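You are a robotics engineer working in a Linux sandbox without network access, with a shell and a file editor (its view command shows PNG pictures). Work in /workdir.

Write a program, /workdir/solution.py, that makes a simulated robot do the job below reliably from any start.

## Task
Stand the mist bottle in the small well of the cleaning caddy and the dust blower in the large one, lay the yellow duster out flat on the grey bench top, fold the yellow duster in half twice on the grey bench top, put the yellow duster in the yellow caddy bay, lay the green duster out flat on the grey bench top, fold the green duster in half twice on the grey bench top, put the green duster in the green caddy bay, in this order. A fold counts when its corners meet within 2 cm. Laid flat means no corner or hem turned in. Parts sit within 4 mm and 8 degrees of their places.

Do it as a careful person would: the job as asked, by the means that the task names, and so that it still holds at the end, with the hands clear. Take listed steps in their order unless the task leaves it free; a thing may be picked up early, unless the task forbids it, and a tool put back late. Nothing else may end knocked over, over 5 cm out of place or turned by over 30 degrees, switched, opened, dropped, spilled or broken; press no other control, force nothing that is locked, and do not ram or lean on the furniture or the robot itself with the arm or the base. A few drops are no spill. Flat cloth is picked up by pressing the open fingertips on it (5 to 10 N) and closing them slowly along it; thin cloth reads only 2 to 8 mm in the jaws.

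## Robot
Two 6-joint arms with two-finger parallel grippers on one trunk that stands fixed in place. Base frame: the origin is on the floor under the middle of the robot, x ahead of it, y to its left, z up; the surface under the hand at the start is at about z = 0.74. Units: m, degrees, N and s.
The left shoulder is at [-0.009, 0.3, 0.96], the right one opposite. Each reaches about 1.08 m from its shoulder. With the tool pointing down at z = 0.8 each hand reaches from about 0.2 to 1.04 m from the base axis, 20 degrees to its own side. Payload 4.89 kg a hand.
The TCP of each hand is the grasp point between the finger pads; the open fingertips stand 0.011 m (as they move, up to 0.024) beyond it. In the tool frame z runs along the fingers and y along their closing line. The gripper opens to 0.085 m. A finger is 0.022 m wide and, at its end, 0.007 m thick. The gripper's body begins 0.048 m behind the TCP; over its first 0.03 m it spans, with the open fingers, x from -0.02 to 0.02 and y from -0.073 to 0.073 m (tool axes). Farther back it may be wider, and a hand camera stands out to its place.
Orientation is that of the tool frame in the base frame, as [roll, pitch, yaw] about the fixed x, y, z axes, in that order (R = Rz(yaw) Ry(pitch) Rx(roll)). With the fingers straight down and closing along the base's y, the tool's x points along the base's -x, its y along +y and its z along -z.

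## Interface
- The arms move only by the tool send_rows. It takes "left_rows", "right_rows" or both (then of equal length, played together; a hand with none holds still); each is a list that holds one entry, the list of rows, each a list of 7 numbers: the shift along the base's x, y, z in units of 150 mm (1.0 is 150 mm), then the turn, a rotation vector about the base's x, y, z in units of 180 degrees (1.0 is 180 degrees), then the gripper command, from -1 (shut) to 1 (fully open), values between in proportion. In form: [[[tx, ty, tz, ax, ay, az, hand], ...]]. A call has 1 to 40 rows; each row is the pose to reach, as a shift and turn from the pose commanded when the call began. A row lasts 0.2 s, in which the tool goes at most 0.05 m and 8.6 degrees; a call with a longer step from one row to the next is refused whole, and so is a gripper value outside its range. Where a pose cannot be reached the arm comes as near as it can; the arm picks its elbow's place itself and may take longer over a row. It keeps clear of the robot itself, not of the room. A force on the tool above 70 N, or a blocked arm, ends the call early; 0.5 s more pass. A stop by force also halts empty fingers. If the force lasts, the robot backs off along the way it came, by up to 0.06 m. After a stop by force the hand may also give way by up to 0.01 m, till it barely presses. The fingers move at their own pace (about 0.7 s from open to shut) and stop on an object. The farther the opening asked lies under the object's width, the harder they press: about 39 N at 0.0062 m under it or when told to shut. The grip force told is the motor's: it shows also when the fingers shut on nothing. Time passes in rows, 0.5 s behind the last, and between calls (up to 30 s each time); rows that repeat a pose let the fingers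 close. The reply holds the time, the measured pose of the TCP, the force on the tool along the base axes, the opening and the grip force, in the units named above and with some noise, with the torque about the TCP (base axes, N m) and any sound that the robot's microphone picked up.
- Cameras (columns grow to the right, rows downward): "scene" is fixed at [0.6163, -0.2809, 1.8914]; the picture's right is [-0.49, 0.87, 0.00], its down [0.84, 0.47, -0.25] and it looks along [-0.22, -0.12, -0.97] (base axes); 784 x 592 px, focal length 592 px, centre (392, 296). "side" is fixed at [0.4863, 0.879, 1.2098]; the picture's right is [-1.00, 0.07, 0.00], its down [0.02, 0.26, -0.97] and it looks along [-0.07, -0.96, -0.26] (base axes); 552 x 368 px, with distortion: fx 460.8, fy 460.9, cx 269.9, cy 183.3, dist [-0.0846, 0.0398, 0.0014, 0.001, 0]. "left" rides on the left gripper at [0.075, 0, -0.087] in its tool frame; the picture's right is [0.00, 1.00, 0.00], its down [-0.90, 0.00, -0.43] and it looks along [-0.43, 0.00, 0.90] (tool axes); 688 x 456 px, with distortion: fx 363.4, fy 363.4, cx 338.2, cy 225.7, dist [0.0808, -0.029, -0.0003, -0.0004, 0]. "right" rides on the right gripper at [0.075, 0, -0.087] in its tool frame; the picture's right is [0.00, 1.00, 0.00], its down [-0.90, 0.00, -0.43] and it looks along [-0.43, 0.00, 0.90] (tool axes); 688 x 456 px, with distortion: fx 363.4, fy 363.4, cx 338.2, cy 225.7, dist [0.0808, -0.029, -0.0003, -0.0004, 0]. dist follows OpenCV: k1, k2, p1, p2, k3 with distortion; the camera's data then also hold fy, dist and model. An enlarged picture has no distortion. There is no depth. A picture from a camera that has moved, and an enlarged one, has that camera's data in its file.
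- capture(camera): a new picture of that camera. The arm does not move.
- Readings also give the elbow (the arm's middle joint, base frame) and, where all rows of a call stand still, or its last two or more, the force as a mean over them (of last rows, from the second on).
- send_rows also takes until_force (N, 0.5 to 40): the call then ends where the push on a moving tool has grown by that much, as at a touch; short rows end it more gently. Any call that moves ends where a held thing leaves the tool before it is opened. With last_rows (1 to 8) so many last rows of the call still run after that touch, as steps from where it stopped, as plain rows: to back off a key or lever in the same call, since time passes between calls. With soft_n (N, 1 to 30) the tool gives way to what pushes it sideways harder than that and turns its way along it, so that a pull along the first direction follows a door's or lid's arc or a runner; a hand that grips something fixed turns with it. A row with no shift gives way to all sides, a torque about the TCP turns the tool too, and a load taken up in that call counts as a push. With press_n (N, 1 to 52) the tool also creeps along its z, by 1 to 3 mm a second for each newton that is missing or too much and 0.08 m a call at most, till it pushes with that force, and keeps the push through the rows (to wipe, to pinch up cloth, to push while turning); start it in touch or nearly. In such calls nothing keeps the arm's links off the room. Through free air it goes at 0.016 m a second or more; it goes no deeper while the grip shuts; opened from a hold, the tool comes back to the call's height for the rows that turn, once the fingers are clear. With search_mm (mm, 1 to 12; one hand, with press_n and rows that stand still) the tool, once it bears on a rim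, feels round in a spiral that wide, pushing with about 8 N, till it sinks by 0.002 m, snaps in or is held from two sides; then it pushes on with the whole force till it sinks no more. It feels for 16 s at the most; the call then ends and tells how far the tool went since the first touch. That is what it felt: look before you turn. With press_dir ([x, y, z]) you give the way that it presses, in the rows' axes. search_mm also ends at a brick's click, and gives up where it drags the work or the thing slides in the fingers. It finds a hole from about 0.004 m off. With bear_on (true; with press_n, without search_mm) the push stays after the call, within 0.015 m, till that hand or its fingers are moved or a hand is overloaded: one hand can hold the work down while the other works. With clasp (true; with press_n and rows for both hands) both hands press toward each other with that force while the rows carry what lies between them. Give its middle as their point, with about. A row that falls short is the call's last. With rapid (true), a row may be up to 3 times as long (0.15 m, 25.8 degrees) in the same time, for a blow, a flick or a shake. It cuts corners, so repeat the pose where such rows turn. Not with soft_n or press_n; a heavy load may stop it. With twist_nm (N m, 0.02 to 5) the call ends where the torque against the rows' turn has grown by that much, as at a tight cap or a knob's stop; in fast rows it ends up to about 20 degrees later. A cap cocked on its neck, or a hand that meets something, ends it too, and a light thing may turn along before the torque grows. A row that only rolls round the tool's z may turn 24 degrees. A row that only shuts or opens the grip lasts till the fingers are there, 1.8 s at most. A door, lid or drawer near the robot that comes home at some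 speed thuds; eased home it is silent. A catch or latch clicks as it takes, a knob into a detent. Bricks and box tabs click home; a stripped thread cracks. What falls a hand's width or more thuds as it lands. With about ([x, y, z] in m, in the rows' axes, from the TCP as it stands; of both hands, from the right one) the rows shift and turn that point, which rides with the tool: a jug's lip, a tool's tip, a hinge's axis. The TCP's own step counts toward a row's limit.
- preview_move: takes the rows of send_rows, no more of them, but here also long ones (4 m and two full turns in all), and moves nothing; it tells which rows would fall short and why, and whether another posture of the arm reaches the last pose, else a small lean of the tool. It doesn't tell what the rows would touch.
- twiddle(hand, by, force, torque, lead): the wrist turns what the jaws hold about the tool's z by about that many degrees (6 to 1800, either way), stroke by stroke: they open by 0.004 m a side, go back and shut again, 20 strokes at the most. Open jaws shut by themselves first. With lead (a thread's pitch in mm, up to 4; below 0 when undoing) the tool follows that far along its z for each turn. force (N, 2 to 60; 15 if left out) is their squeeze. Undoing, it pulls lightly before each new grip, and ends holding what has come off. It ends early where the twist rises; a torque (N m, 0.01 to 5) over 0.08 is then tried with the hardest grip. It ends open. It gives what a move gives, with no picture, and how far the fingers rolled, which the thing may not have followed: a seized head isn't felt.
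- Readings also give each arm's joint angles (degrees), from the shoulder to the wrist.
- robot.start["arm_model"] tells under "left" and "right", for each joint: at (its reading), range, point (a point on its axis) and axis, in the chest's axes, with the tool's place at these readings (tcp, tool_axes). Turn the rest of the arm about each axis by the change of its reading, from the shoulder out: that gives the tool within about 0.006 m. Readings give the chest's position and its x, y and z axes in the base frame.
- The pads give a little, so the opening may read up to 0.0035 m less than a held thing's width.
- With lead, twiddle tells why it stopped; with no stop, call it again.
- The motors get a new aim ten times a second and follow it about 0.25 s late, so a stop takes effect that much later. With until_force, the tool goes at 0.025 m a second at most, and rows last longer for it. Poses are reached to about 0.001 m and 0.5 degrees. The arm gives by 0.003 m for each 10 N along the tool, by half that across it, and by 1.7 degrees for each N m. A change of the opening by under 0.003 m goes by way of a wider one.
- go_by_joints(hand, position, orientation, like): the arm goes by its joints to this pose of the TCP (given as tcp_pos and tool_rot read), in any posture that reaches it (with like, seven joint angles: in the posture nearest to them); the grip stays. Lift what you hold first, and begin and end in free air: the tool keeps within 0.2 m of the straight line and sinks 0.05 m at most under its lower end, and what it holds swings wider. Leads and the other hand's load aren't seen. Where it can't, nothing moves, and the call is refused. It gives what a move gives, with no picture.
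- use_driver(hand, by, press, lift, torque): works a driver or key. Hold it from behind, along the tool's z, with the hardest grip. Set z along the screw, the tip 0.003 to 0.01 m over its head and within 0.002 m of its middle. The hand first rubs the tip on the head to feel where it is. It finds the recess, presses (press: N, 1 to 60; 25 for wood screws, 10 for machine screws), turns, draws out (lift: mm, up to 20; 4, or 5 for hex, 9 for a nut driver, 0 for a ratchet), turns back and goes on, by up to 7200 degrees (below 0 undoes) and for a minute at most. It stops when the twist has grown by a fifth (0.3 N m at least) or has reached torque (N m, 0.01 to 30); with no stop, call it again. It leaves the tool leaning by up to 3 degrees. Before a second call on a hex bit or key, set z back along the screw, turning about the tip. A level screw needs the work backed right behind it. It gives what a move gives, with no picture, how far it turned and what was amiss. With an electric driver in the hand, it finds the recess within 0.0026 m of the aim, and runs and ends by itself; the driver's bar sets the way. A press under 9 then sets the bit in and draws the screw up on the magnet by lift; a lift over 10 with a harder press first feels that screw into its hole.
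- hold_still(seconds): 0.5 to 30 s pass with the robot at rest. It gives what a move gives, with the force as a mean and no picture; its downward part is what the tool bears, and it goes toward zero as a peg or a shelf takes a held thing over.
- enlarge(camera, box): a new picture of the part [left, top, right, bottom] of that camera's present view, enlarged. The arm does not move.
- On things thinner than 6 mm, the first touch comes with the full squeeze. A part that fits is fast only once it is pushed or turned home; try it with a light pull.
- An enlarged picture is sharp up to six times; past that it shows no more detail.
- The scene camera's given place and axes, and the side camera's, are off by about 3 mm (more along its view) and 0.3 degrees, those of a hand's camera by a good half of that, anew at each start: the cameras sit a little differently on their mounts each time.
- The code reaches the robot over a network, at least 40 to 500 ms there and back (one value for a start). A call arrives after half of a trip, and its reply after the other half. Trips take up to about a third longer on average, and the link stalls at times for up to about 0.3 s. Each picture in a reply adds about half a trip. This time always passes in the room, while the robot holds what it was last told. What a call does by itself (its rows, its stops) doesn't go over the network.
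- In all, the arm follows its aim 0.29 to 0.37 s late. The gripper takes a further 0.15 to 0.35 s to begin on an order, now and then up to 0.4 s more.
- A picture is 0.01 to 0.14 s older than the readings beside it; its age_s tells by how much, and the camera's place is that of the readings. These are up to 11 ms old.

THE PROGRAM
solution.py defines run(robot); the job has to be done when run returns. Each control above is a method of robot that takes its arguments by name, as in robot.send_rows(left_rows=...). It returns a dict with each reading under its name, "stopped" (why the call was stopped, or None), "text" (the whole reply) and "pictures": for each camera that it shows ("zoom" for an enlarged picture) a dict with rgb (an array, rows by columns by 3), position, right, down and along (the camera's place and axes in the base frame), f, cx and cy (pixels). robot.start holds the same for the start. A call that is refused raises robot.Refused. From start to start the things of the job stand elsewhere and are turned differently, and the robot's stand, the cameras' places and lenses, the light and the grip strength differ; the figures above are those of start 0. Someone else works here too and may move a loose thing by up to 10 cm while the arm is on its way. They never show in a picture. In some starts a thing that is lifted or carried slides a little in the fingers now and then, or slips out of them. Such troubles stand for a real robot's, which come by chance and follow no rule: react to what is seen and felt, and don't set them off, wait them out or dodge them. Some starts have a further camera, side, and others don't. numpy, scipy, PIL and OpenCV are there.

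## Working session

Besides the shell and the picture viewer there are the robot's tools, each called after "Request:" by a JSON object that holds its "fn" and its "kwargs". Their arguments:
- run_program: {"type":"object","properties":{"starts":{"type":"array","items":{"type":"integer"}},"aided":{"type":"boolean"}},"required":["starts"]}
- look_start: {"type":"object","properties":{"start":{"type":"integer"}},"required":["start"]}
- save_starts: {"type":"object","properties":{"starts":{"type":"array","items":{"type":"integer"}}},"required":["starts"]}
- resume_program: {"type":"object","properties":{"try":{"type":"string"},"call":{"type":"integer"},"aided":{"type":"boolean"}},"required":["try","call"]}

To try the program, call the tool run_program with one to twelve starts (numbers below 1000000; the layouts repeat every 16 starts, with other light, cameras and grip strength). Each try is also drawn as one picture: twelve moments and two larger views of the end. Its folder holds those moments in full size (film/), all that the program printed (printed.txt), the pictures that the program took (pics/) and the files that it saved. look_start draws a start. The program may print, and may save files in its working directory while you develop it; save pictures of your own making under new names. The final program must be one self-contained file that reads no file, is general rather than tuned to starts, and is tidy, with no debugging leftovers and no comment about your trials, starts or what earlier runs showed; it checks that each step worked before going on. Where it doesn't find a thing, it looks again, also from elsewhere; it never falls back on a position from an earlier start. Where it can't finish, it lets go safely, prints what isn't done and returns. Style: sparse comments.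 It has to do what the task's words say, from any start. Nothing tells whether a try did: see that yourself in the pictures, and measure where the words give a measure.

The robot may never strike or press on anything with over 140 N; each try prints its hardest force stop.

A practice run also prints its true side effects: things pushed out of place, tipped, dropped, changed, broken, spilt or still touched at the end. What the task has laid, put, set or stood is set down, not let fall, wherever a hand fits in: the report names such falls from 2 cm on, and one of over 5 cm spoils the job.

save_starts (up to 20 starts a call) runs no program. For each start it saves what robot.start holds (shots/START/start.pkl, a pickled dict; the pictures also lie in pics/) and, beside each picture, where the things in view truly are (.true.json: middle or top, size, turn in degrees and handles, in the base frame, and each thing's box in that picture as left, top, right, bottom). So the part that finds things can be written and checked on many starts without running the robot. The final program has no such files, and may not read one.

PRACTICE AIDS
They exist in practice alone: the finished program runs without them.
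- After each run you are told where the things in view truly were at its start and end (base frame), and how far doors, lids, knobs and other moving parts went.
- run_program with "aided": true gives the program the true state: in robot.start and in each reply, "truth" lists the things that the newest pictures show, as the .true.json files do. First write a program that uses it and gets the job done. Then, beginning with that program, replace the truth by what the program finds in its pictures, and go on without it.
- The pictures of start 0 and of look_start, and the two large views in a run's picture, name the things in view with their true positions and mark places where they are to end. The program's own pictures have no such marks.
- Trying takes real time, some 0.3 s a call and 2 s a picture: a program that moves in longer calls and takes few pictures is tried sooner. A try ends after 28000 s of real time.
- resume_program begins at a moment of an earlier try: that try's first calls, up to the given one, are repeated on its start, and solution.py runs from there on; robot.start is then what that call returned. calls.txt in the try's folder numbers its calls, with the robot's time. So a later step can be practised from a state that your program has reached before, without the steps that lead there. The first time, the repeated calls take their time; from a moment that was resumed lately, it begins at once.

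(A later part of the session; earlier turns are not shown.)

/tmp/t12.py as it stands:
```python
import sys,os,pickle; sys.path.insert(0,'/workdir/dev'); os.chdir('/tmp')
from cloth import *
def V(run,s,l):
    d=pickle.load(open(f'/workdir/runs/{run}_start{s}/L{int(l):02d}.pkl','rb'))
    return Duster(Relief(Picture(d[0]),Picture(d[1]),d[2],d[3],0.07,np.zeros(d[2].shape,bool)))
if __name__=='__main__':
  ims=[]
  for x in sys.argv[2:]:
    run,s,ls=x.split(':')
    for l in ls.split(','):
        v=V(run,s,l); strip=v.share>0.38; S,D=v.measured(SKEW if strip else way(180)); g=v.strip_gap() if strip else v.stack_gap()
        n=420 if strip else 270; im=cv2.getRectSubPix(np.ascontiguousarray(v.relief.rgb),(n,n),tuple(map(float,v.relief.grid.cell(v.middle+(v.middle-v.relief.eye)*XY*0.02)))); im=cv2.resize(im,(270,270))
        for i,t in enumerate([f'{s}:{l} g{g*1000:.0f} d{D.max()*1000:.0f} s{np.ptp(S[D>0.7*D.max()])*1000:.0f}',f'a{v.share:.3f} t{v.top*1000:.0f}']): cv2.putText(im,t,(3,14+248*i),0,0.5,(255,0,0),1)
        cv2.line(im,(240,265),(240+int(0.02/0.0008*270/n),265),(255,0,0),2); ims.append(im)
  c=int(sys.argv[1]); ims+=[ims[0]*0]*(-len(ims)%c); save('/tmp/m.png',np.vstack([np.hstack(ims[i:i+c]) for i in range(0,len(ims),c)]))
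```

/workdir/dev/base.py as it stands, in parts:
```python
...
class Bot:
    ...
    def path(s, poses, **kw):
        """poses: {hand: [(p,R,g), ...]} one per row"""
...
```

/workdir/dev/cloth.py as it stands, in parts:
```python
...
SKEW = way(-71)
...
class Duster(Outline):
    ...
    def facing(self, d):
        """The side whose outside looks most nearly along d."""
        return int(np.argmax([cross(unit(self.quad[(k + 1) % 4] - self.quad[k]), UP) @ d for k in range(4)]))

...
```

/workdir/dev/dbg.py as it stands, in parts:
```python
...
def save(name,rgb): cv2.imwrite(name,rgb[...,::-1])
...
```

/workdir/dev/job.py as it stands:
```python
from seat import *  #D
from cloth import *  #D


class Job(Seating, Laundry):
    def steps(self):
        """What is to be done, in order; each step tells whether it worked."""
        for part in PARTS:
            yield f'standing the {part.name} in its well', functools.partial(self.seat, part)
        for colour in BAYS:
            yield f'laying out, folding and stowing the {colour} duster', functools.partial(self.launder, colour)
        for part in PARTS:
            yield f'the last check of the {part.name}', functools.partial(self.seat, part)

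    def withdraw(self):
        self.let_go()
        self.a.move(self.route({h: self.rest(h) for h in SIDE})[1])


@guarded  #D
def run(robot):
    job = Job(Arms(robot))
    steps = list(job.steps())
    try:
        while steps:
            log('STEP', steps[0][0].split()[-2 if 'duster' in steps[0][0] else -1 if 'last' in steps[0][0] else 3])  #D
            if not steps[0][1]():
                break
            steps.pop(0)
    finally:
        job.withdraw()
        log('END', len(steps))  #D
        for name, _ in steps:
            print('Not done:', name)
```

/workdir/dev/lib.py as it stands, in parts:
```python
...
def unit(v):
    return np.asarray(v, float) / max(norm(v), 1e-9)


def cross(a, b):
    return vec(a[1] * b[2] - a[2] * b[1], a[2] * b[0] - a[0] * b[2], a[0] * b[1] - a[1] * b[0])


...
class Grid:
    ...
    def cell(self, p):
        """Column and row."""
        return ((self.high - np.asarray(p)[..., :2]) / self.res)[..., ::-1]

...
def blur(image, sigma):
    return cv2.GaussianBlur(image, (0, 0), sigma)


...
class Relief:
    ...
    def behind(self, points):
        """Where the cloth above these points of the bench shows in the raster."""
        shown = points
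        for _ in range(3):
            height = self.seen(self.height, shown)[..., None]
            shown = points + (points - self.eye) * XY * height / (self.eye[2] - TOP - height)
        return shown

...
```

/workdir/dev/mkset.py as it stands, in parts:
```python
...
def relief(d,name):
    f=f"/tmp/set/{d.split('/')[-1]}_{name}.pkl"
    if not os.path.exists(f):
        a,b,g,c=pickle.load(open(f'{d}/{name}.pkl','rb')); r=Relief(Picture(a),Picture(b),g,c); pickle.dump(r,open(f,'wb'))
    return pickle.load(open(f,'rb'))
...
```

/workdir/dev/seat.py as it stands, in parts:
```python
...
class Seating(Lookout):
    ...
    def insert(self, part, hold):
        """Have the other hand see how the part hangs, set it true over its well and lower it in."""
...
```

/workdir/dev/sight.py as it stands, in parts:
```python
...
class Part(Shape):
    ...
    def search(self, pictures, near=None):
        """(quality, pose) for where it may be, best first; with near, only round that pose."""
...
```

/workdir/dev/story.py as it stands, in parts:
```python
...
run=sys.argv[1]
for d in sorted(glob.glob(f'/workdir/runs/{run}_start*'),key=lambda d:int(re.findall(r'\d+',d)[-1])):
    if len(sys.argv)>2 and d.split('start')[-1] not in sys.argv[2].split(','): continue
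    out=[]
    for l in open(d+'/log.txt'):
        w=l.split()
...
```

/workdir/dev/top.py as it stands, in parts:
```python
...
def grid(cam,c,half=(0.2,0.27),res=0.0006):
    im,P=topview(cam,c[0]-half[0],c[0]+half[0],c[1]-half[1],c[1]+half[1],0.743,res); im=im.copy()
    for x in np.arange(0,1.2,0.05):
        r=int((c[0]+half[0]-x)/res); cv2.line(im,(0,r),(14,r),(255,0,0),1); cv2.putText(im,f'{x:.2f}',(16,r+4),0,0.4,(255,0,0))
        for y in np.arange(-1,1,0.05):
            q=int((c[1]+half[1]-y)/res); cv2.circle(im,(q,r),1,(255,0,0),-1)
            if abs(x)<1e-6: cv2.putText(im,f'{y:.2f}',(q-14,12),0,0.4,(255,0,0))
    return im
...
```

View /tmp/m.png

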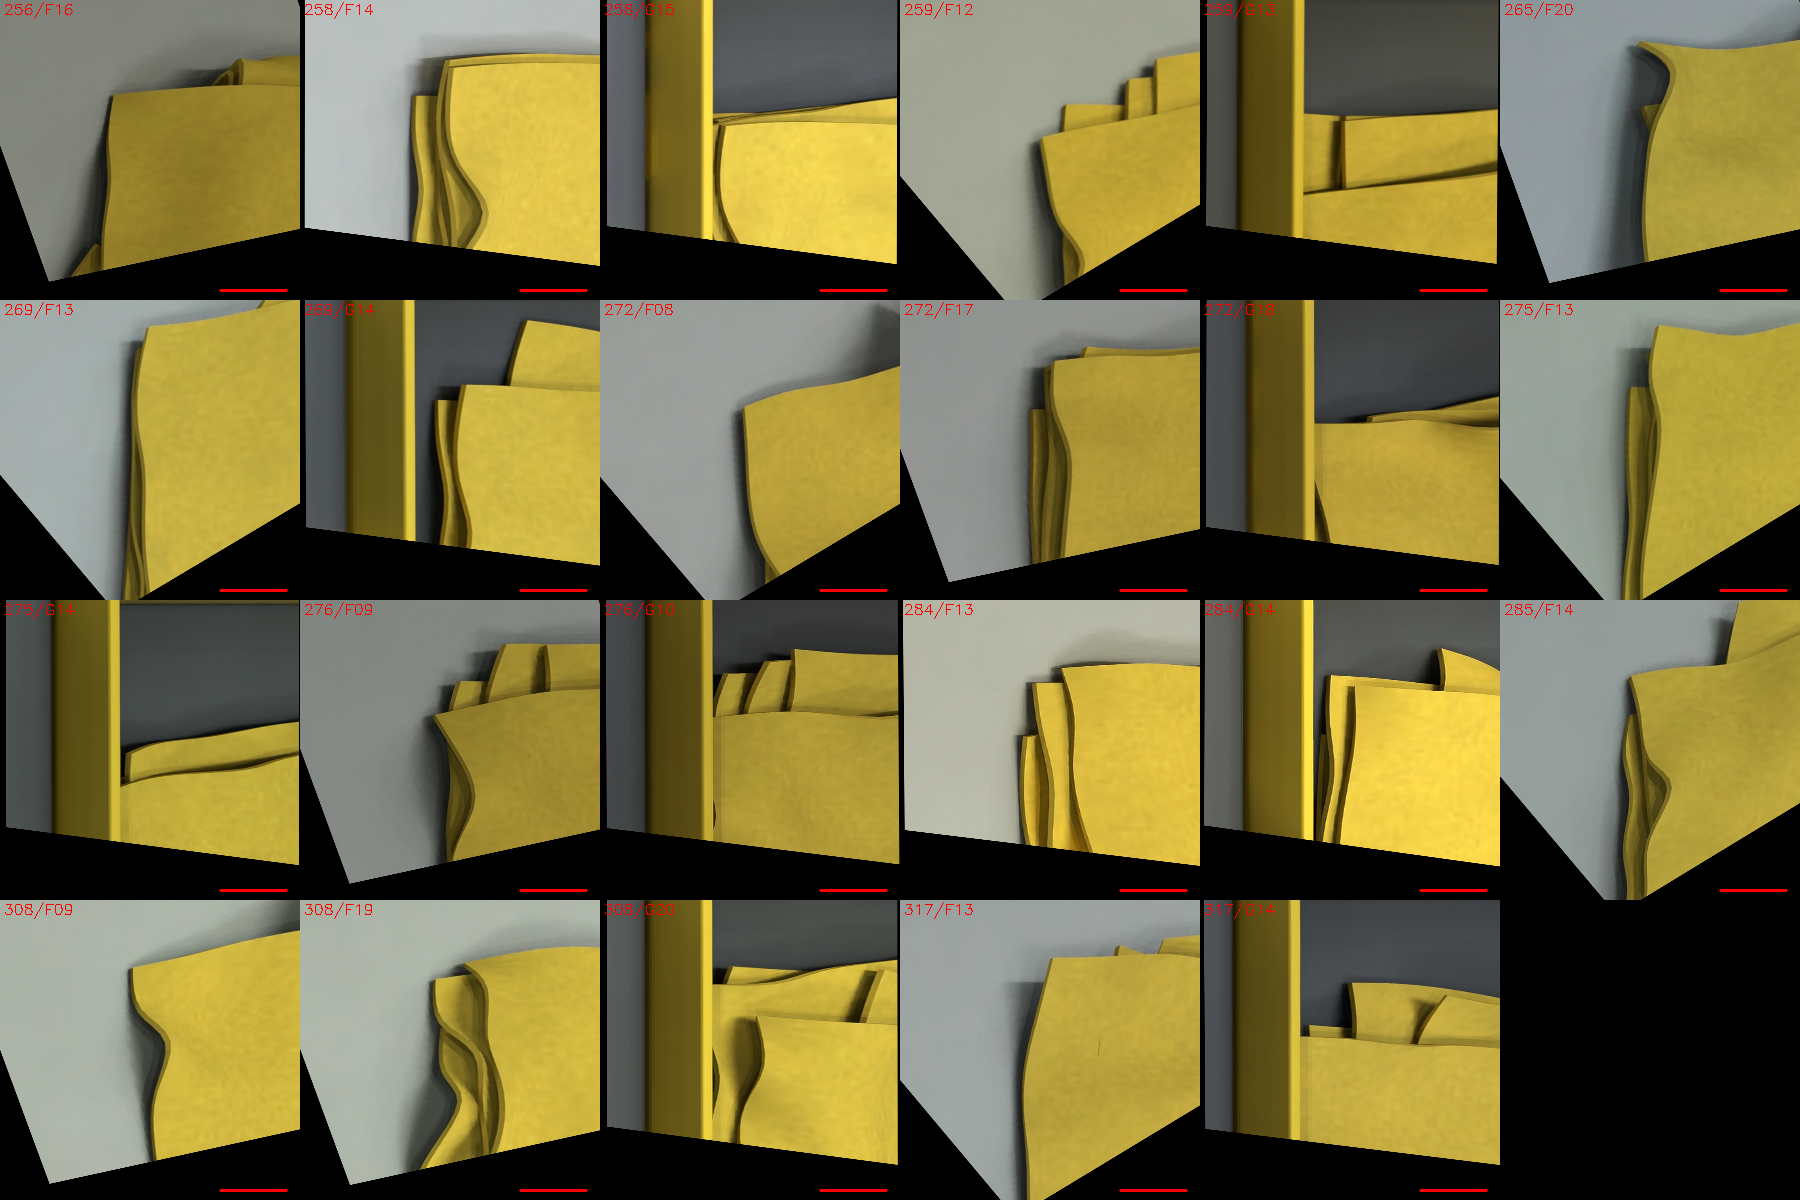

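```bash
cd /workdir; pip list 2>/dev/null | head -40; which gcc g++ cc clang; python3 dev/story.py 028 | cut -c1-900; python3 dev/story.py 025 | cut -c1-700
```

```text
256 [694|1926|c297] STEPyellow [01:0.21] T [02:0.44] 22+ [03:0.94] d d [04:0.97] brush [05:0.82] brush [06:0.83] FLIP 21- [07:0.73] 18- [08:0.95] brush TIGHT [09:0.89] d [10:0.98] tilt20 FOLD1 [11:0.51 g20] tilt25 FOLD2(0.042,0.015,7,0) C3.4/2.4 [12:0.51 g327] tilt25 FOLD2(0.032,0.021,9,0.006) C3.1/2.1 [13:0.50 g323] tilt25 FOLD2(0.055,0.021,9,0.006) C4.6/3.6 [14:0.49 g324] tilt25 FOLD2(0.042,0.021,7,0.02) C3.6/2.7 [15:0.49 g330] tilt25 FOLD2(0.042,0.015,9,0.006) C2.6/2.9 [16:0.28 g53] [17:0.28] l T [18:0.49] 20+ [19:0.52] l M(the cloth is not in) [20:0.47] T [21:0.48] 11+ [22:0.46] l 11+ [23:0.65] 19- CRASH
258 [682|1997|c281] STEPyellow [01:0.20] T [02:0.21] l 16- [03:0.70] M(the cloth is not in) [04:0.66] 19+ [05:0.97] cannot brush [06:0.93] d [07:0.96] d [08:0.97] tilt20 FOLD1 [09:0.50 g8] tilt25 FOLD2(0.042,0.021,7,0.006) C3.7/3.0 [10:0.50 g296] tilt25 FOLD2(0.042,0.015,7,0.006) C5.0/4.2 [11:0.50 g298] tilt25 FOLD2(0.042,0.021,12,0.006) C3.8/3.3 [12:0.50 g298] tilt25 FOLD2(0.042,0.015,7,0) C4.8/3.3 [13:0.50 g294] tilt25 FOLD2(0.042,0.015,9,0.006) C4.3/3.4 [14:0.25 g13] STOW [15:0.21] BAY5/0 [16:0.21] T [17:0.36] 19- [18:0.46] 17+ [19:0.59] 21- [20:0.98] d [21:0.99] tilt20 FOLD1 [22:0.50 g15]
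259 [640|1942|c278] STEPyellow [01:0.20] T [02:0.30] 15+ [03:0.38] 18- [04:0.88] d d [05:0.96] d TIGHT [06:1.00] tilt20 FOLD1 [07:0.52 g28] tilt25 FOLD2(0.042,0.021,12,0.006) C3.3/2.9 [08:0.51 g313] tilt25 FOLD2(0.042,0.015,7,0) C3.3/3.4 [09:0.50 g306] tilt25 FOLD2(0.032,0.021,9,0.006) C2.1/2.9 [10:0.51 g309] tilt25 FOLD2(0.055,0.021,9,0.006) C3.3/3.3 [11:0.51 g306] tilt25 FOLD2(0.042,0.021,9,0.006) C3.6/2.7 [12:0.27 g35] STOW [13:0.26] BAY24/0 [14:0.26] T [15:0.35] 18+ [16:0.35] l 20- [17:0.44] 20+ [18:0.54] 19- [19:0.91] d [20:0.98] tilt20 FOLD1 [21:0.50 g9]
265 [607|1933|c269] STEPyellow [01:0.20] T [02:0.35] 20+ [03:0.54] 20- [04:0.56] 20- [05:0.56] T [06:0.48] 20- [07:0.47] l 21- [08:0.47] l T [09:0.34] 30+ TIGHT [10:0.56] 22- [11:0.83] 20+ [12:0.91] d d [13:0.96] tilt20 FOLD1 [14:0.48 g0] tilt25 FOLD2(0.042,0.021,7,0.006) C4.2/3.1 [15:0.48 g288] tilt25 FOLD2(0.042,0.015,7,0.006) C3.9/3.5 [16:0.48 g290] tilt25 FOLD2(0.042,0.021,12,0.006) C2.5/9.0 [17:0.47 g280] d [18:0.50] tilt25 FOLD2(0.042,0.015,7,0) C2.0/3.3 [19:0.49 g297] tilt25 FOLD2(0.042,0.021,9,0.006) C2.6/3.2 [20:0.29 g68]
269 [620|1905|c271] STEPyellow [01:0.20] T [02:0.36] 20- [03:0.66] 20- [04:0.72] 23- [05:0.96] d [06:0.95] d d [07:0.96] tilt20 FOLD1 [08:0.50 g16] tilt25 FOLD2(0.042,0.015,7,0.006) C9.2/3.1 [09:0.50 g323] tilt25 FOLD2(0.042,0.021,12,0.006) C10.3/3.9 [10:0.50 g312] tilt25 FOLD2(0.042,0.015,7,0) C3.6/3.0 [11:0.49 g302] tilt25 FOLD2(0.032,0.021,9,0.006) C3.6/3.6 [12:0.49 g305] tilt25 FOLD2(0.042,0.021,9,0.006) C10.3/4.0 [13:0.25 g27] STOW [14:0.26] BAY28/0 [15:0.26] T [16:0.23] l 11+ [17:0.29] l 21- TIGHT [18:0.31] l M(the cloth is not in) [19:0.30] T [20:0.24] l 23- CRASH
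272 [629|1902|c283] STEPyellow [01:0.20] T [02:0.27] l 18- [03:0.65] 12+ [04:0.76] 21- [05:0.98] d [06:0.99] tilt20 FOLD1 [07:0.47 g5] tilt25 FOLD2(0.042,0.015,9,0.006) C2.6/2.9 [08:0.28 g67] [09:0.28] l T M(stopped in row 10 (lef) [10:0.17] T [11:0.31] 11+ [12:0.67] 20- [13:0.92] d [14:0.98] d [15:0.99] tilt20 FOLD1 [16:0.48 g9] tilt25 FOLD2(0.042,0.021,9,0.006) C3.4/3.6 [17:0.24 g10] STOW [18:0.23] BAY6/0 [19:0.24] T [20:0.37] 17+ [21:0.60] 25- CRASH
275 [641|1987|c307] STEPyellow [01:0.20] T [02:0.42] 24- [03:0.48] 16+ [04:0.79] 21- [05:0.99] brush TIGHT [06:0.96] M(the fold is out of) [07:0.96] cannot d TIGHT [08:0.96] cannot cannot d cannot [09:0.96] 21- [10:0.94] d d [11:1.01] tilt20 FOLD1 [12:0.49 g7] tilt25 FOLD2(0.042,0.015,9,0.006) C2.7/3.1 [13:0.25 g14] STOW [14:0.24] BAY8/0 [15:0.24] T [16:0.30] 18+ [17:0.29] l 21- [18:0.43] 20- [19:0.50] 23- [20:0.56] 20+ [21:0.58] 20- CRASH
276 [684|1922|c324] STEPyellow [01:0.20] T [02:0.44] 26- [03:0.69] 20+ [04:0.95] cannot brush [05:0.93] d d [06:0.92] cannot d d [07:0.99] tilt20 FOLD1 [08:0.51 g15] tilt25 FOLD2(0.042,0.015,9,0.006) C3.6/2.3 [09:0.27 g31] STOW [10:0.26] BAY28/0 [11:0.27] T [12:0.23] l M(the cloth is not in) [13:0.22] 6- [14:0.21] l T [15:0.49] 23+ [16:0.69] 18- [17:0.92] d d [18:0.95] cannot brush TIGHT [19:0.86] brush [20:0.87] FLIP 22- [21:0.80] M(the cloth is not in) [22:0.73] 12- [23:0.91] d d CRASH
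284 [615|1943|c273] STEPyellow [01:0.20] T M(out of reach left [0.5) [02:0.18] 16- [03:0.24] l 23+ [04:0.43] 17- [05:0.83] cannot d cannot [06:0.81] cannot cannot d d [07:0.93] d [08:0.95] d [09:0.95] 20- [10:0.95] d [11:0.98] tilt20 FOLD1 [12:0.50 g7] tilt25 FOLD2(0.042,0.015,9,0.006) C2.7/2.9 [13:0.26 g24] STOW [14:0.25] BAY29/0 [15:0.25] T [16:0.30] M(the cloth is not in) [17:0.28] 30+ [18:0.28] l M(the cloth is not in) [19:0.30] 17- [20:0.45] 20- CRASH
285 [615|1952|c276] STEPyellow [01:0.20] T [02:0.21] l 22+ [03:0.32] 18+ [04:0.33] l 19+ [05:0.35] l T [06:0.38] 23- [07:0.44] 20+ TIGHT [08:0.77] M(the cloth is not in) [09:0.72] 20- [10:0.89] d d TIGHT [11:0.92] d [12:1.00] tilt20 FOLD1 [13:0.50 g16] tilt25 FOLD2(0.042,0.021,9,0.006) C5.7/2.6 [14:0.26 g40] [15:0.26] l T [16:0.39] 13- [17:0.41] l 16- [18:0.45] l T [19:0.39] 16- [20:0.42] l 29+ CRASH
308 [579|1666|c271] STEPyellow [01:0.21] T [02:0.19] l 14- [03:0.57] 21- [04:0.88] 21+ [05:0.94] cannot brush TIGHT [06:0.90] d d [07:1.00] tilt20 FOLD1 [08:0.50 g3] tilt25 FOLD2(0.042,0.015,9,0.006) C2.3/2.4 [09:0.31 g69] [10:0.31] l 8+ TIGHT [11:0.58] 20- [12:0.90] d d [13:0.93] d TIGHT [14:0.94] d [15:0.94] 20+ [16:0.95] d d [17:1.00] tilt20 FOLD1 [18:0.50 g9] tilt25 FOLD2(0.042,0.021,9,0.006) C4.8/3.1 [19:0.25 g14] STOW [20:0.26] BAY21/0
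317 [668|1933|c291] STEPyellow [01:0.19] T [02:0.21] l M(the cloth is not in) [03:0.21] M(the cloth is not in) [04:0.19] T [05:0.26] l 17+ [06:0.29] l 25+ [07:0.40] 14- [08:0.81] 20+ [09:0.93] d d [10:0.95] d d [11:0.96] tilt20 FOLD1 [12:0.48 g2] tilt25 FOLD2(0.042,0.021,9,0.006) C3.5/2.4 [13:0.25 g23] STOW [14:0.25] BAY34/0 [15:0.25] T [16:0.34] 9+ [17:0.36] l 18- [18:0.69] 19- [19:0.86] d d [20:0.91] d d CRASH
240 [522|1807|c247] STEPyellow [01:0.20] T [02:0.40] 7+ [03:0.62] 17- [04:0.83] d d [05:0.82] d d [06:0.93] brush [07:0.90] d [08:0.94] cannot d [09:0.95] d [10:0.97] tilt20 FOLD1 [11:0.52 g31] FOLD2({left:(-68.34,0),right:(111.7,16)},0,7) C2.8/8.3 E-33,-41,-28,-14b0.36 E-41,-39,-27,-14b0.32 E-45,-41,-23,-14b0.32 [12:0.30] [13:0.30] l M(stopped in row 4 (left) [14:0.28] T [15:0.44] 22+ [16:0.45] l 23+ [17:0.54] 18+ [18:0.56] M(the cloth is not in) CRASH
241 [515|1858|c208] STEPyellow [01:0.20] T [02:0.32] 17- [03:0.32] l 15+ [04:0.58] 15- [05:0.84] 21+ [06:0.96] tilt20 FOLD1 [07:0.50 g2] FOLD2({left:(-94.08,0),right:(-69.08,-40)},25,7) C3.7/5.8 E-26,-7,-5,-10b0.32 E-30,-7,-1,-15b0.31 E-34,-13,-2,-17b0.33 [08:0.26] [09:0.26] l M(the cloth is not in) [10:0.27] T [11:0.46] 22+ M(the cloth is not in) T [12:0.29] 20+ [13:0.26] l T M(stopped in row 22 (lef) [14:0.34] T [15:0.45] 30- CRASH
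242 [574|1961|c262] STEPyellow [01:0.20] T [02:0.49] 18- [03:0.75] 19- [04:0.83] d d [05:0.97] cannot brush [06:0.90] brush [07:0.91] FLIP 21+ [08:0.70] 20+ [09:0.99] d [10:1.00] tilt20 FOLD1 [11:0.49 g8] FOLD2({left:(-73.3,0),right:(-73.3,-32)},0,14) C3.6/2.6 E-33,-10,-14,8b0.42 E-32,-2,-21,16b0.43 E-27,-4,-20,15b0.41 [12:0.26] [13:0.26] l T [14:0.48] 14- [15:0.70] 16- [16:0.80] 20+ [17:0.96] tilt20 FOLD1 [18:0.50 g9] tilt25 FOLDM C2.8/3.2 [19:0.25 g15]
243 [528|1814|c225] STEPyellow [01:0.20] T [02:0.19] l 17+ [03:0.67] 20- [04:0.98] d [05:1.00] tilt20 FOLD1 [06:0.48 g2] FOLD2({left:(-98.5,8),right:(106.5,16)},25,14) C3.0/3.8 E-24,4,-18,26b0.36 E-26,5,-19,27b0.30 E-29,4,-27,26b0.31 [07:0.25] STOW [08:0.27] BAY43/0 [09:0.27] T [10:0.31] 9- [11:0.45] 18- [12:0.93] d d [13:0.93] brush [14:0.85] brush [15:0.93] FLIP 20+ CRASH
244 [486|1676|c209] STEPyellow [01:0.21] T [02:0.39] 9- [03:0.62] 15+ [04:0.69] M(stopped in row 11 (lef) T [05:0.49] 16- [06:0.74] 20- [07:0.92] d d [08:1.00] tilt20 FOLD1 [09:0.50 g4] tilt25 FOLDM C2.4/3.8 [10:0.28 g12] [11:0.28] l T [12:0.74] 20- [13:0.97] d [14:1.01] tilt20 FOLD1 [15:0.49 g0] FOLD2({left:(-107.4,8),right:(97.61,16)},25,7) M(the cloth is not in)
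245 [414|1445|c188] STEPyellow [01:0.20] M(the cloth is not in) [02:0.21] T [03:0.25] 20- [04:0.27] l 23- M(the cloth is not in) T [05:0.52] 22- [06:0.69] 19- [07:0.77] 21- [08:0.85] 21- M(stopped in row 3 (righ) [09:0.87] d [10:0.92] d [11:0.86] d cannot [12:0.86] 22+ [13:0.97] M(the fold is out of) [14:0.97] M(the fold is out of) [15:0.97] M(the fold is out of)
246 [478|1696|c213] STEPyellow [01:0.20] T [02:0.33] M(the cloth is not in) [03:0.32] 21+ [04:0.30] l T [05:0.34] 18+ [06:0.45] 12- [07:0.48] l 14- [08:0.77] 19- [09:0.93] cannot d cannot [10:0.96] cannot cannot d [11:0.95] cannot d [12:0.98] tilt20 FOLD1 [13:0.51 g14] FOLD2({left:(-95.05,8),right:(-70.05,-32)},25,7) C3.4/3.2 E8,28,-13,45b0.34 E0,28,-22,44b0.33 E-3,28,-24,43b0.31 [14:0.27] STOW [15:0.14] BAY1000/0
247 [562|1784|c248] STEPyellow [01:0.21] T [02:0.40] M(the cloth is not in) [03:0.36] 27+ [04:0.33] l 16- [05:0.84] d d [06:0.95] d [07:0.95] cannot cannot cannot d d [08:0.99] cannot d [09:0.96] cannot d d [10:0.98] cannot cannot d cannot [11:0.99] 21- [12:1.00] tilt20 FOLD1 [13:0.50 g2] FOLD2({left:(-79.66,0),right:(100.3,24)},0,14) C4.0/9.5 E-34,-6,-8,-8b0.34 E-25,0,-10,-4b0.35 E-27,3,-14,-1b0.37 [14:0.28] [15:0.28] l M(the cloth is not in) [16:0.28] T [17:0.46] 21+ [18:0.49] l M(the cloth is not in) [19:0.48] T CRASH
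248 [487|1477|c214] STEPyellow [01:0.21] T [02:0.41] 21+ [03:0.47] 19- [04:0.68] 18+ [05:0.62] 17- [06:0.69] 20- [07:0.91] d [08:0.88] cannot brush [09:0.87] d d [10:0.97] M(the fold is out of) [11:0.97] d [12:0.87] cannot d [13:0.97] cannot d [14:0.98] M(the fold is out of) [15:0.98] M(the fold is out of) [16:0.98] M(the fold is out of) [17:0.98] M(the fold is out of) [18:0.98] M(the fold is out of) [19:0.98] M(the fold is out of) [20:0.97] d [21:0.95] d [22:0.99] M(the fold is out of)
249 [458|1620|c188] STEPyellow [01:0.20] T [02:0.25] l 32- M(the cloth is not in) T [03:0.32] 31- [04:0.29] l M(the cloth is not in) [05:0.27] 18+ [06:0.40] 28- [07:0.41] l 18+ [08:0.71] 22- [09:0.96] brush TIGHT [10:0.86] d TIGHT [11:0.95] d d [12:0.96] tilt20 FOLD1 [13:0.50 g16] tilt25 FOLDM C4.0/3.2 [14:0.26 g28]
250 [439|1486|c192] STEPyellow [01:0.20] M(out of reach left [0.5) [02:0.20] M(out of reach left [0.5) [03:0.20] M(the cloth is not in) [04:0.20] T [05:0.16] 11+ [06:0.35] 22- [07:0.76] 21- [08:0.88] d cannot [09:0.93] cannot cannot cannot 21+ [10:1.00] cannot cannot cannot 21+ [11:0.98] cannot d [12:1.00] tilt20 FOLD1 [13:0.50 g3] FOLD2({left:(-72.01,0),right:(108,16)},0,7) C4.5/2.7 E-19,3,-5,0b0.32 [14:0.26]
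251 [588|1841|c253] STEPyellow [01:0.20] T [02:0.42] 20- [03:0.69] 16- [04:0.82] d d [05:0.81] brush [06:0.64] 16+ [07:0.84] d d [08:0.86] d d [09:0.87] d d [10:0.87] d d [11:0.87] d d [12:0.87] d d [13:0.87] 20+ [14:0.89] d d [15:0.97] tilt20 FOLD1 [16:0.49 g3] FOLD2({left:(-95.81,0),right:(-70.81,-40)},25,7) C4.2/2.8 E0,22,-17,29b0.33 E1,27,-22,34b0.35 E2,29,-22,34b0.31 [17:0.27]which: no gcc in (/usr/local/sbin:/usr/local/bin:/usr/sbin:/usr/bin:/sbin:/bin)
which: no g++ in (/usr/local/sbin:/usr/local/bin:/usr/sbin:/usr/bin:/sbin:/bin)
which: no cc in (/usr/local/sbin:/usr/local/bin:/usr/sbin:/usr/bin:/sbin:/bin)
which: no clang in (/usr/local/sbin:/usr/local/bin:/usr/sbin:/usr/bin:/sbin:/bin)
```

```bash
cd /workdir; cat > /tmp/st.py <<'E'
import sys; sys.path.insert(0,'/tmp')
from t12 import *
import re,glob
# strips right after FOLD 1: rectified so that the spine is at the bottom; rgb and heights
out=[]
for run in sys.argv[2].split(','):
  for d in sorted(glob.glob(f'/workdir/runs/{run}_start*')):
    L=open(d+'/log.txt').read().split('\n'); s=d.split('start')[1]
    for i,l in enumerate(L):
        if ' FOLD 1' in l:
            nxt=next((m for m in L[i:i+14] if ' look ' in m),None)
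            if nxt: out.append((run,s,int(nxt.split()[2][1:]),[m for m in L[i-1:i+12] if 'pinched' in m or 'taut' in m or 'tilt' in m]))
ims=[]
for run,s,l,info in out:
    v=V(run,s,l); k=v.facing(SKEW); a,b=v.quad[k],v.quad[(k+1)%4]; u=unit(b-a); n=cross(UP,u); m=(a+b)/2
    S,D=np.meshgrid(np.arange(-0.17,0.17,0.001),np.arange(0.175,-0.012,-0.001)); pts=m+S[...,None]*u+D[...,None]*n
    pts2=v.relief.behind(pts); cell=v.relief.grid.cell(pts2).astype(np.float32)
    rgb=cv2.remap(v.relief.rgb,cell[...,0],cell[...,1],cv2.INTER_LINEAR).astype(np.float32); sh=blur(rgb,0.7); rgb=np.clip(sh+2*(sh-blur(rgb,4)),0,255).astype(np.uint8)
    h=cv2.remap(v.relief.height*v.relief.mask,cell[...,0],cell[...,1],cv2.INTER_LINEAR); col=cv2.applyColorMap(np.clip(h/0.02*255,0,255).astype(np.uint8),cv2.COLORMAP_TURBO)[...,::-1].copy()
    for im in (rgb,col): im[175-145,::6]=(255,0,0); im[::6,25]=im[::6,315]=(255,0,0)
    w=[re.search(r'w=(\S+)',x).group(1) for x in info if 'pinched' in x][:2]
    cv2.putText(rgb,f'{run} {s}:{l} w{w}',(28,170),0,0.45,(255,0,0),1); ims.append(np.vstack([rgb,col]))
c=int(sys.argv[1]); ims+=[ims[0]*0]*(-len(ims)%c); save('/tmp/m.png',np.vstack([np.hstack(ims[i:i+c]) for i in range(0,len(ims),c)]))
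E
python3 /tmp/st.py 6 028
```

```text
(no output)
```

View /tmp/m.png

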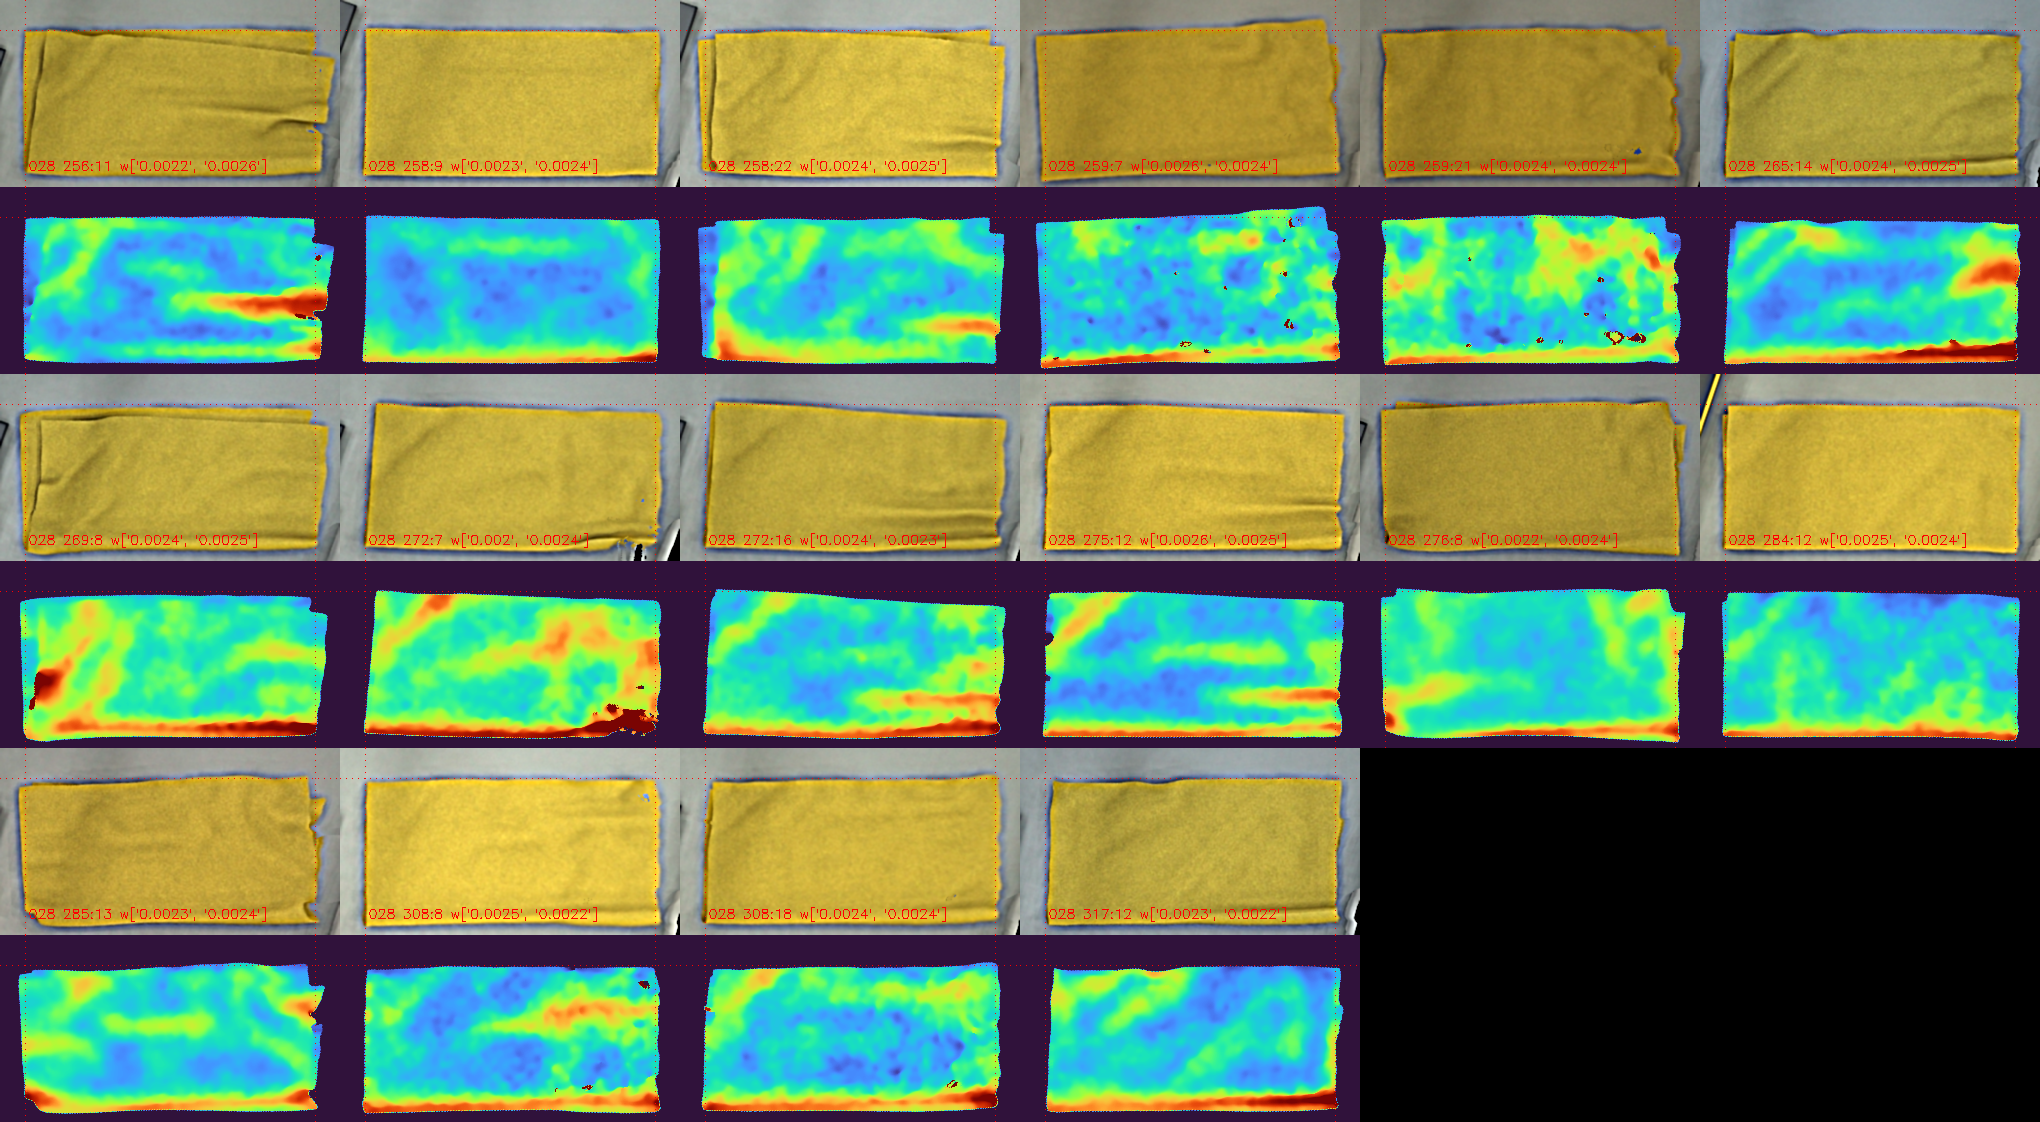

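```bash
cd /workdir; grep -n "SKEW" dev/cloth_0*.py dev/cloth_old.py | head -20; cat dev/fake.py; grep -h "tilt\|FOLD" runs/028_start*/log.txt | grep -B1 "FOLD 1" | grep tilt; python3 -c "import numba" ; python3 -c "import mujoco"; ls runs
```

```text
dev/cloth_018.py:5:SKEW = 42
dev/cloth_018.py:592:        spine = vec(self.near + 0.17, self.mid + 0.03, 0) + way(SKEW) * 0.068
dev/cloth_018.py:593:        self.fold(v, [Spot(p - across * proud / 2, across, 0, 0) for p in ends], across, spine, way(SKEW), 14, 0.04)
dev/cloth_018.py:596:        k = v.facing(way(SKEW))
dev/cloth_018.py:601:        self.fold(v, spots, across, vec(self.near + 0.2, self.mid - 0.02, 0), way(SKEW - 90), P['tilt2'], 0.06)
dev/cloth_018.py:604:        k = v.facing(way(SKEW - 90))
dev/cloth_020.py:6:SKEW = way(-71)
dev/cloth_020.py:620:                                    vec(self.near + 0.165, self.mid, 0) + SKEW * 0.07, SKEW, 20, 0.07, opening)
dev/cloth_020.py:627:        k = v.facing(-SKEW)
dev/cloth_020.py:632:        k = v.facing(SKEW)
dev/cloth_024.py:4:SKEW = way(-71)
dev/cloth_024.py:73:        s, d = self.measured(SKEW)
dev/cloth_024.py:600:                                    vec(self.near + 0.17, self.mid, 0) + SKEW * 0.07, SKEW, 20, 0.07, opening)
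dev/cloth_024.py:607:        k = v.facing(SKEW)
dev/cloth_025.py:4:SKEW = way(-71)
dev/cloth_025.py:73:        s, d = self.measured(SKEW)
dev/cloth_025.py:604:                                    vec(self.near + 0.17, self.mid, 0) + SKEW * 0.07, SKEW, 20, 0.07, opening)
dev/cloth_025.py:625:        k = v.facing(turn(UP, -90) @ SKEW)
"""Kinematic stand-in for smoke tests: python3 dev/fake.py layout"""
import sys,os,pickle,json,glob,runpy,copy
sys.path.insert(0,'/workdir/dev'); os.environ['FAKE']='1'
from lib import *
L=int(sys.argv[1]); d=f'/tmp/fake/000_start{L}'; os.system(f'rm -rf {d}; mkdir -p {d}'); os.chdir(d)
class Refused(Exception): pass
class Fake:
    Refused=Refused
    def __init__(s):
        s.start=pickle.load(open(f'/workdir/shots/{L%16}/start.pkl','rb')); T={}
        for f in glob.glob(f'/workdir/shots/{L%16}/pics/*.true.json'):
            for t in json.load(open(f))['things']: T[t['name']]=t
        s.start['truth']=list(T.values()); s.cx,s.cy=T['grey bench top']['top'][:2]; s.mid=min(0,T['grey bench top']['top'][1]+0.23)
        s.p={h:np.array(s.start[h+'_tcp_pos']) for h in SIDE}; s.R={h:Rot.from_euler('xyz',s.start[h+'_tool_rot'],degrees=True).as_matrix() for h in SIDE}
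        s.start['pictures']={k:v for k,v in s.start['pictures'].items()}
        s.w={h:0.085 for h in SIDE}; s.t=0; s.k=0; s.rng=np.random.default_rng(L)
        s.tex=blur(s.rng.normal(size=(1500,1500)).astype(np.float32),1.2)*0.15+1; s.tex=np.maximum(s.tex,0.5)
    def reply(s,**kw):
        r={'stopped':None,'text':'','time_s':s.t,'pictures':{}}
        for h in SIDE:
            r.update({h+'_tcp_pos':s.p[h].round(4).tolist(),h+'_tool_rot':Rot.from_matrix(s.R[h]).as_euler('xyz',degrees=True).round(1).tolist(),h+'_force':[0,0,0],h+'_moment':[0,0,0],h+'_grip_width':max(s.w[h],0.0034),h+'_finger_force':40*(s.w[h]<0.003)})
        return {**r,**kw}
    def send_rows(s,left_rows=None,right_rows=None,**kw):
        json.dumps([left_rows,right_rows,kw]); n=set()
        for h,rows in (('left',left_rows),('right',right_rows)):
            if not rows: continue
            rows=np.array(rows[0]); n.add(len(rows)); assert 1<=len(rows)<=40 and np.abs(rows[:,6]).max()<=1
            full=np.vstack([np.zeros(7),rows]); k=3 if kw.get('rapid') else 1
            assert np.linalg.norm(np.diff(full[:,:3],axis=0),axis=1).max()*0.15<=0.0501*k,'step'
            rs=Rot.from_rotvec(full[:,3:6]*np.pi); assert np.degrees((rs[1:]*rs[:-1].inv()).magnitude()).max()<=8.61*k,'turn'
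            if kw.get('until_force'): rows=rows[:max(1,len(rows)//6)]
            for r in rows:
                p=s.p[h]+r[:3]*0.15; R=Rot.from_rotvec(r[3:6]*np.pi).as_matrix()@s.R[h]; sp,ro=stretch(h,p,R)
                if sp>0.82 or abs(ro)>175: print('  far',h,p.round(3),round(sp,3),round(ro)); break
            r=rows[-1]; s.p[h]=s.p[h]+r[:3]*0.15; s.R[h]=Rot.from_rotvec(r[3:6]*np.pi).as_matrix()@s.R[h]; s.w[h]=(r[6]+1)*0.0425
        assert len(n)==1; s.t+=0.7+0.2*n.pop()
        g=gap(*[body(h,s.p[h],s.R[h],s.w[h]) for h in SIDE])
        if g<0: print('  arms close',g,s.p)
        if kw.get('press_n'): s.k+=1
        return s.reply()
    def hold_still(s,seconds): s.t+=seconds; return s.reply()
    def pic(s,c,box=None):
        if c not in SIDE: return s.start['pictures'][c]
        R=s.R[c]; d=dict(position=s.p[c]+R@vec(.075,0,-.087),right=R@vec(0,1,0),down=R@unit(vec(-.9,0,-.43)),along=R@unit(vec(-.43,0,.9)),f=363.4,cx=338.2,cy=225.7,rgb=None)
        if box:
            k=688/(box[2]-box[0]); d.update(f=363.4*k,cx=(338.2-box[0])*k,cy=(225.7-box[1])*k)
        uv=np.stack(np.meshgrid(np.arange(688.),np.arange(456.)),-1); P=Picture(d).onto(uv,0.743)
        rng=np.random.default_rng(L*100+s.k); q=np.array([[-1,-1],[1,-1],[1,1],[-1,1]])*0.145
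        q=q*(1-rng.random((4,1))*rng.choice([0.03,0.15,0.3,0.7]))+vec(s.cx+0.21,-0.02)
        log=open('log.txt').read() if os.path.exists('log.txt') else ''; log=log[log.rfind('STEP'):]; green=log.startswith('STEP green'); log=log[max(0,log.rfind('REDO')):]
        if log.count('FOLD ')==1: q=np.array([[-1,-.5],[1,-.5],[1,.5],[-1,.5]])@turn(UP,-19)[:2,:2]*0.145+vec(s.cx+0.2,s.mid)
        if log.count('FOLD ')>=2: q=np.array([[-1,-1],[1,-1],[1,1],[-1,1]])*0.0725+vec(s.cx+0.035+0.055+0.0725,s.mid)
        if 'trail' not in log: q=np.array([way(x)[:2] for x in range(0,360,30)])*0.08+next(t['centre'][:2] for t in s.start['truth'] if t['name']==('green' if green else 'yellow')+' duster')
        if 'STOW' in log: q=np.array([[-1,-1],[1,-1],[1,1],[-1,1]])*0.07+vec(s.cx-0.16+(-0.0965 if green else 0.0965),s.cy+0.035)
        cell=lambda p:(np.asarray(p)[...,:2]+vec(0,1))*750
        m=np.zeros((1500,1500),np.uint8); cv2.fillPoly(m,[cell(q).astype(np.int32)],1)
        u=cell(P).astype(np.float32); T=cv2.remap(s.tex*m,u[...,0],u[...,1],1)[...,None]
        d['rgb']=np.clip(np.where(T>0.4,T*(vec(60,150,80) if green else vec(190,160,40)),150),0,255).astype(np.uint8); return d
    def capture(s,camera): return s.reply(pictures={camera:s.pic(camera)})
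    def enlarge(s,camera,box): json.dumps(box); return s.reply(pictures={'zoom':s.pic(camera,box)})
import job,hands
S=[Picture(d).balanced() for d in pickle.load(open(f'/workdir/dev/data/O{L%16}.pkl','rb'))]
_ov=hands.Lookout.overview
hands.Lookout.overview=lambda s:(_ov(s),S)[1]; hands.Lookout.check_caddy=lambda s,p:0
_ts=hands.Lookout.take_stock
def ts(s):
    _ts(s)
    for part in job.PARTS: s.place_part(part,[job.Pose(s.well(part),np.eye(3))])
hands.Lookout.take_stock=ts; job.Seating.seat=lambda s,p:True
f=Fake(); runpy.run_path('/workdir/solution.py')['run'](f); print('ok',L,round(f.t))
[281|688|c122] tilt 20 0.03333 {left:(-89.4 -8) right:(90.6 0)} (72 76 72 74)
[226|607|c93] tilt 20 -0.1483 {left:(85.17 0) right:(85.17 0)} (66 67 66 69)
[644|1895|c266] tilt 20 -0.1043 {left:(89.57 0) right:(89.57 0)} (71 71 71 73)
[180|587|c78] tilt 20 0.8333 {left:(-93.53 8) right:(86.47 0)} (68 76 67 70)
[606|1868|c265] tilt 20 0.8253 {left:(89.2 -8) right:(89.2 0)} (71 78 70 73)
[419|1367|c183] tilt 20 -0.0234 {left:(84.33 0) right:(84.33 0)} (65 72 65 68)
[203|588|c94] tilt 20 0.8333 {left:(-82.58 8) right:(97.42 0)} (79 83 78 81)
[178|548|c80] tilt 20 0.03333 {left:(-89.83 0) right:(90.17 0)} (71 77 71 74)
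[402|1118|c185] tilt 20 0.03333 {left:(-87.2 0) right:(92.8 0)} (74 79 74 76)
[285|779|c139] tilt 20 0.9663 {left:(89.97 -8) right:(89.97 0)} (72 79 71 73)
[197|541|c95] tilt 20 0.03333 {left:(-77.41 0) right:(102.6 0)} (84 86 84 86)
[304|898|c138] tilt 20 -0.1129 {left:(88.71 0) right:(88.71 0)} (70 70 70 72)
[355|1088|c163] tilt 20 0.8013 {left:(86.79 -8) right:(86.79 0)} (69 75 68 70)
[203|631|c94] tilt 20 0.03333 {left:(-89.21 0) right:(90.79 0)} (72 77 72 74)
[473|1254|c224] tilt 20 0.03333 {left:(-87.77 0) right:(92.23 0)} (73 78 73 76)
[326|968|c146] tilt 20 0.8333 {left:(-87 8) right:(93 0)} (75 80 74 76)
002_start0
003_start0
004_start0
004_start10
004_start14
004_start6
005_start1
005_start14
005_start17
005_start23
005_start4
005_start6
005_start7
005_start9
006_start17
007_start17
008_start17
009_start17
010_start17
011_start17
013_start0
013_start1
013_start12
013_start13
013_start14
013_start16
013_start2
013_start4
013_start6
013_start9
014_start0
014_start1
014_start11
014_start12
014_start13
014_start15
014_start16
014_start19
014_start20
014_start29
014_start3
014_start4
015_start0
015_start16
015_start19
015_start2
015_start28
015_start29
015_start32
015_start36
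015_start4
015_start44
015_start45
015_start9
016_start10
016_start12
016_start15
016_start3
016_start4
016_start5
017_start48
017_start50
017_start51
017_start52
017_start60
017_start61
017_start62
017_start64
017_start66
017_start67
017_start68
017_start76
018_start108
018_start77
018_start78
018_start80
018_start82
018_start83
018_start84
018_start92
018_start93
018_start96
018_start98
018_start99
019_start112
019_start114
019_start115
019_start116
019_start124
019_start125
019_start126
019_start128
019_start130
019_start131
019_start140
019_start141
020_start144
020_start145
020_start146
020_start147
020_start148
020_start149
020_start150
020_start151
020_start152
020_start156
020_start157
020_start158
021_start160
021_start161
021_start162
021_start163
021_start164
021_start165
021_start166
021_start167
022_start168
022_start169
022_start170
022_start171
022_start172
022_start173
022_start174
022_start175
023_start176
023_start179
023_start180
023_start182
023_start183
023_start187
023_start188
023_start189
023_start191
023_start195
023_start204
023_start207
024_start208
024_start211
024_start213
024_start218
024_start220
024_start223
024_start227
024_start228
024_start230
024_start235
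024_start237
024_start239
025_start240
025_start241
025_start242
025_start243
025_start244
025_start245
025_start246
025_start247
025_start248
025_start249
025_start250
025_start251
026_start252
027_start253
028_start256
028_start258
028_start259
028_start265
028_start269
028_start272
028_start275
028_start276
028_start284
028_start285
028_start308
028_start317Traceback (most recent call last):
  File "<string>", line 1, in <module>
    import numba
ModuleNotFoundError: No module named 'numba'
```

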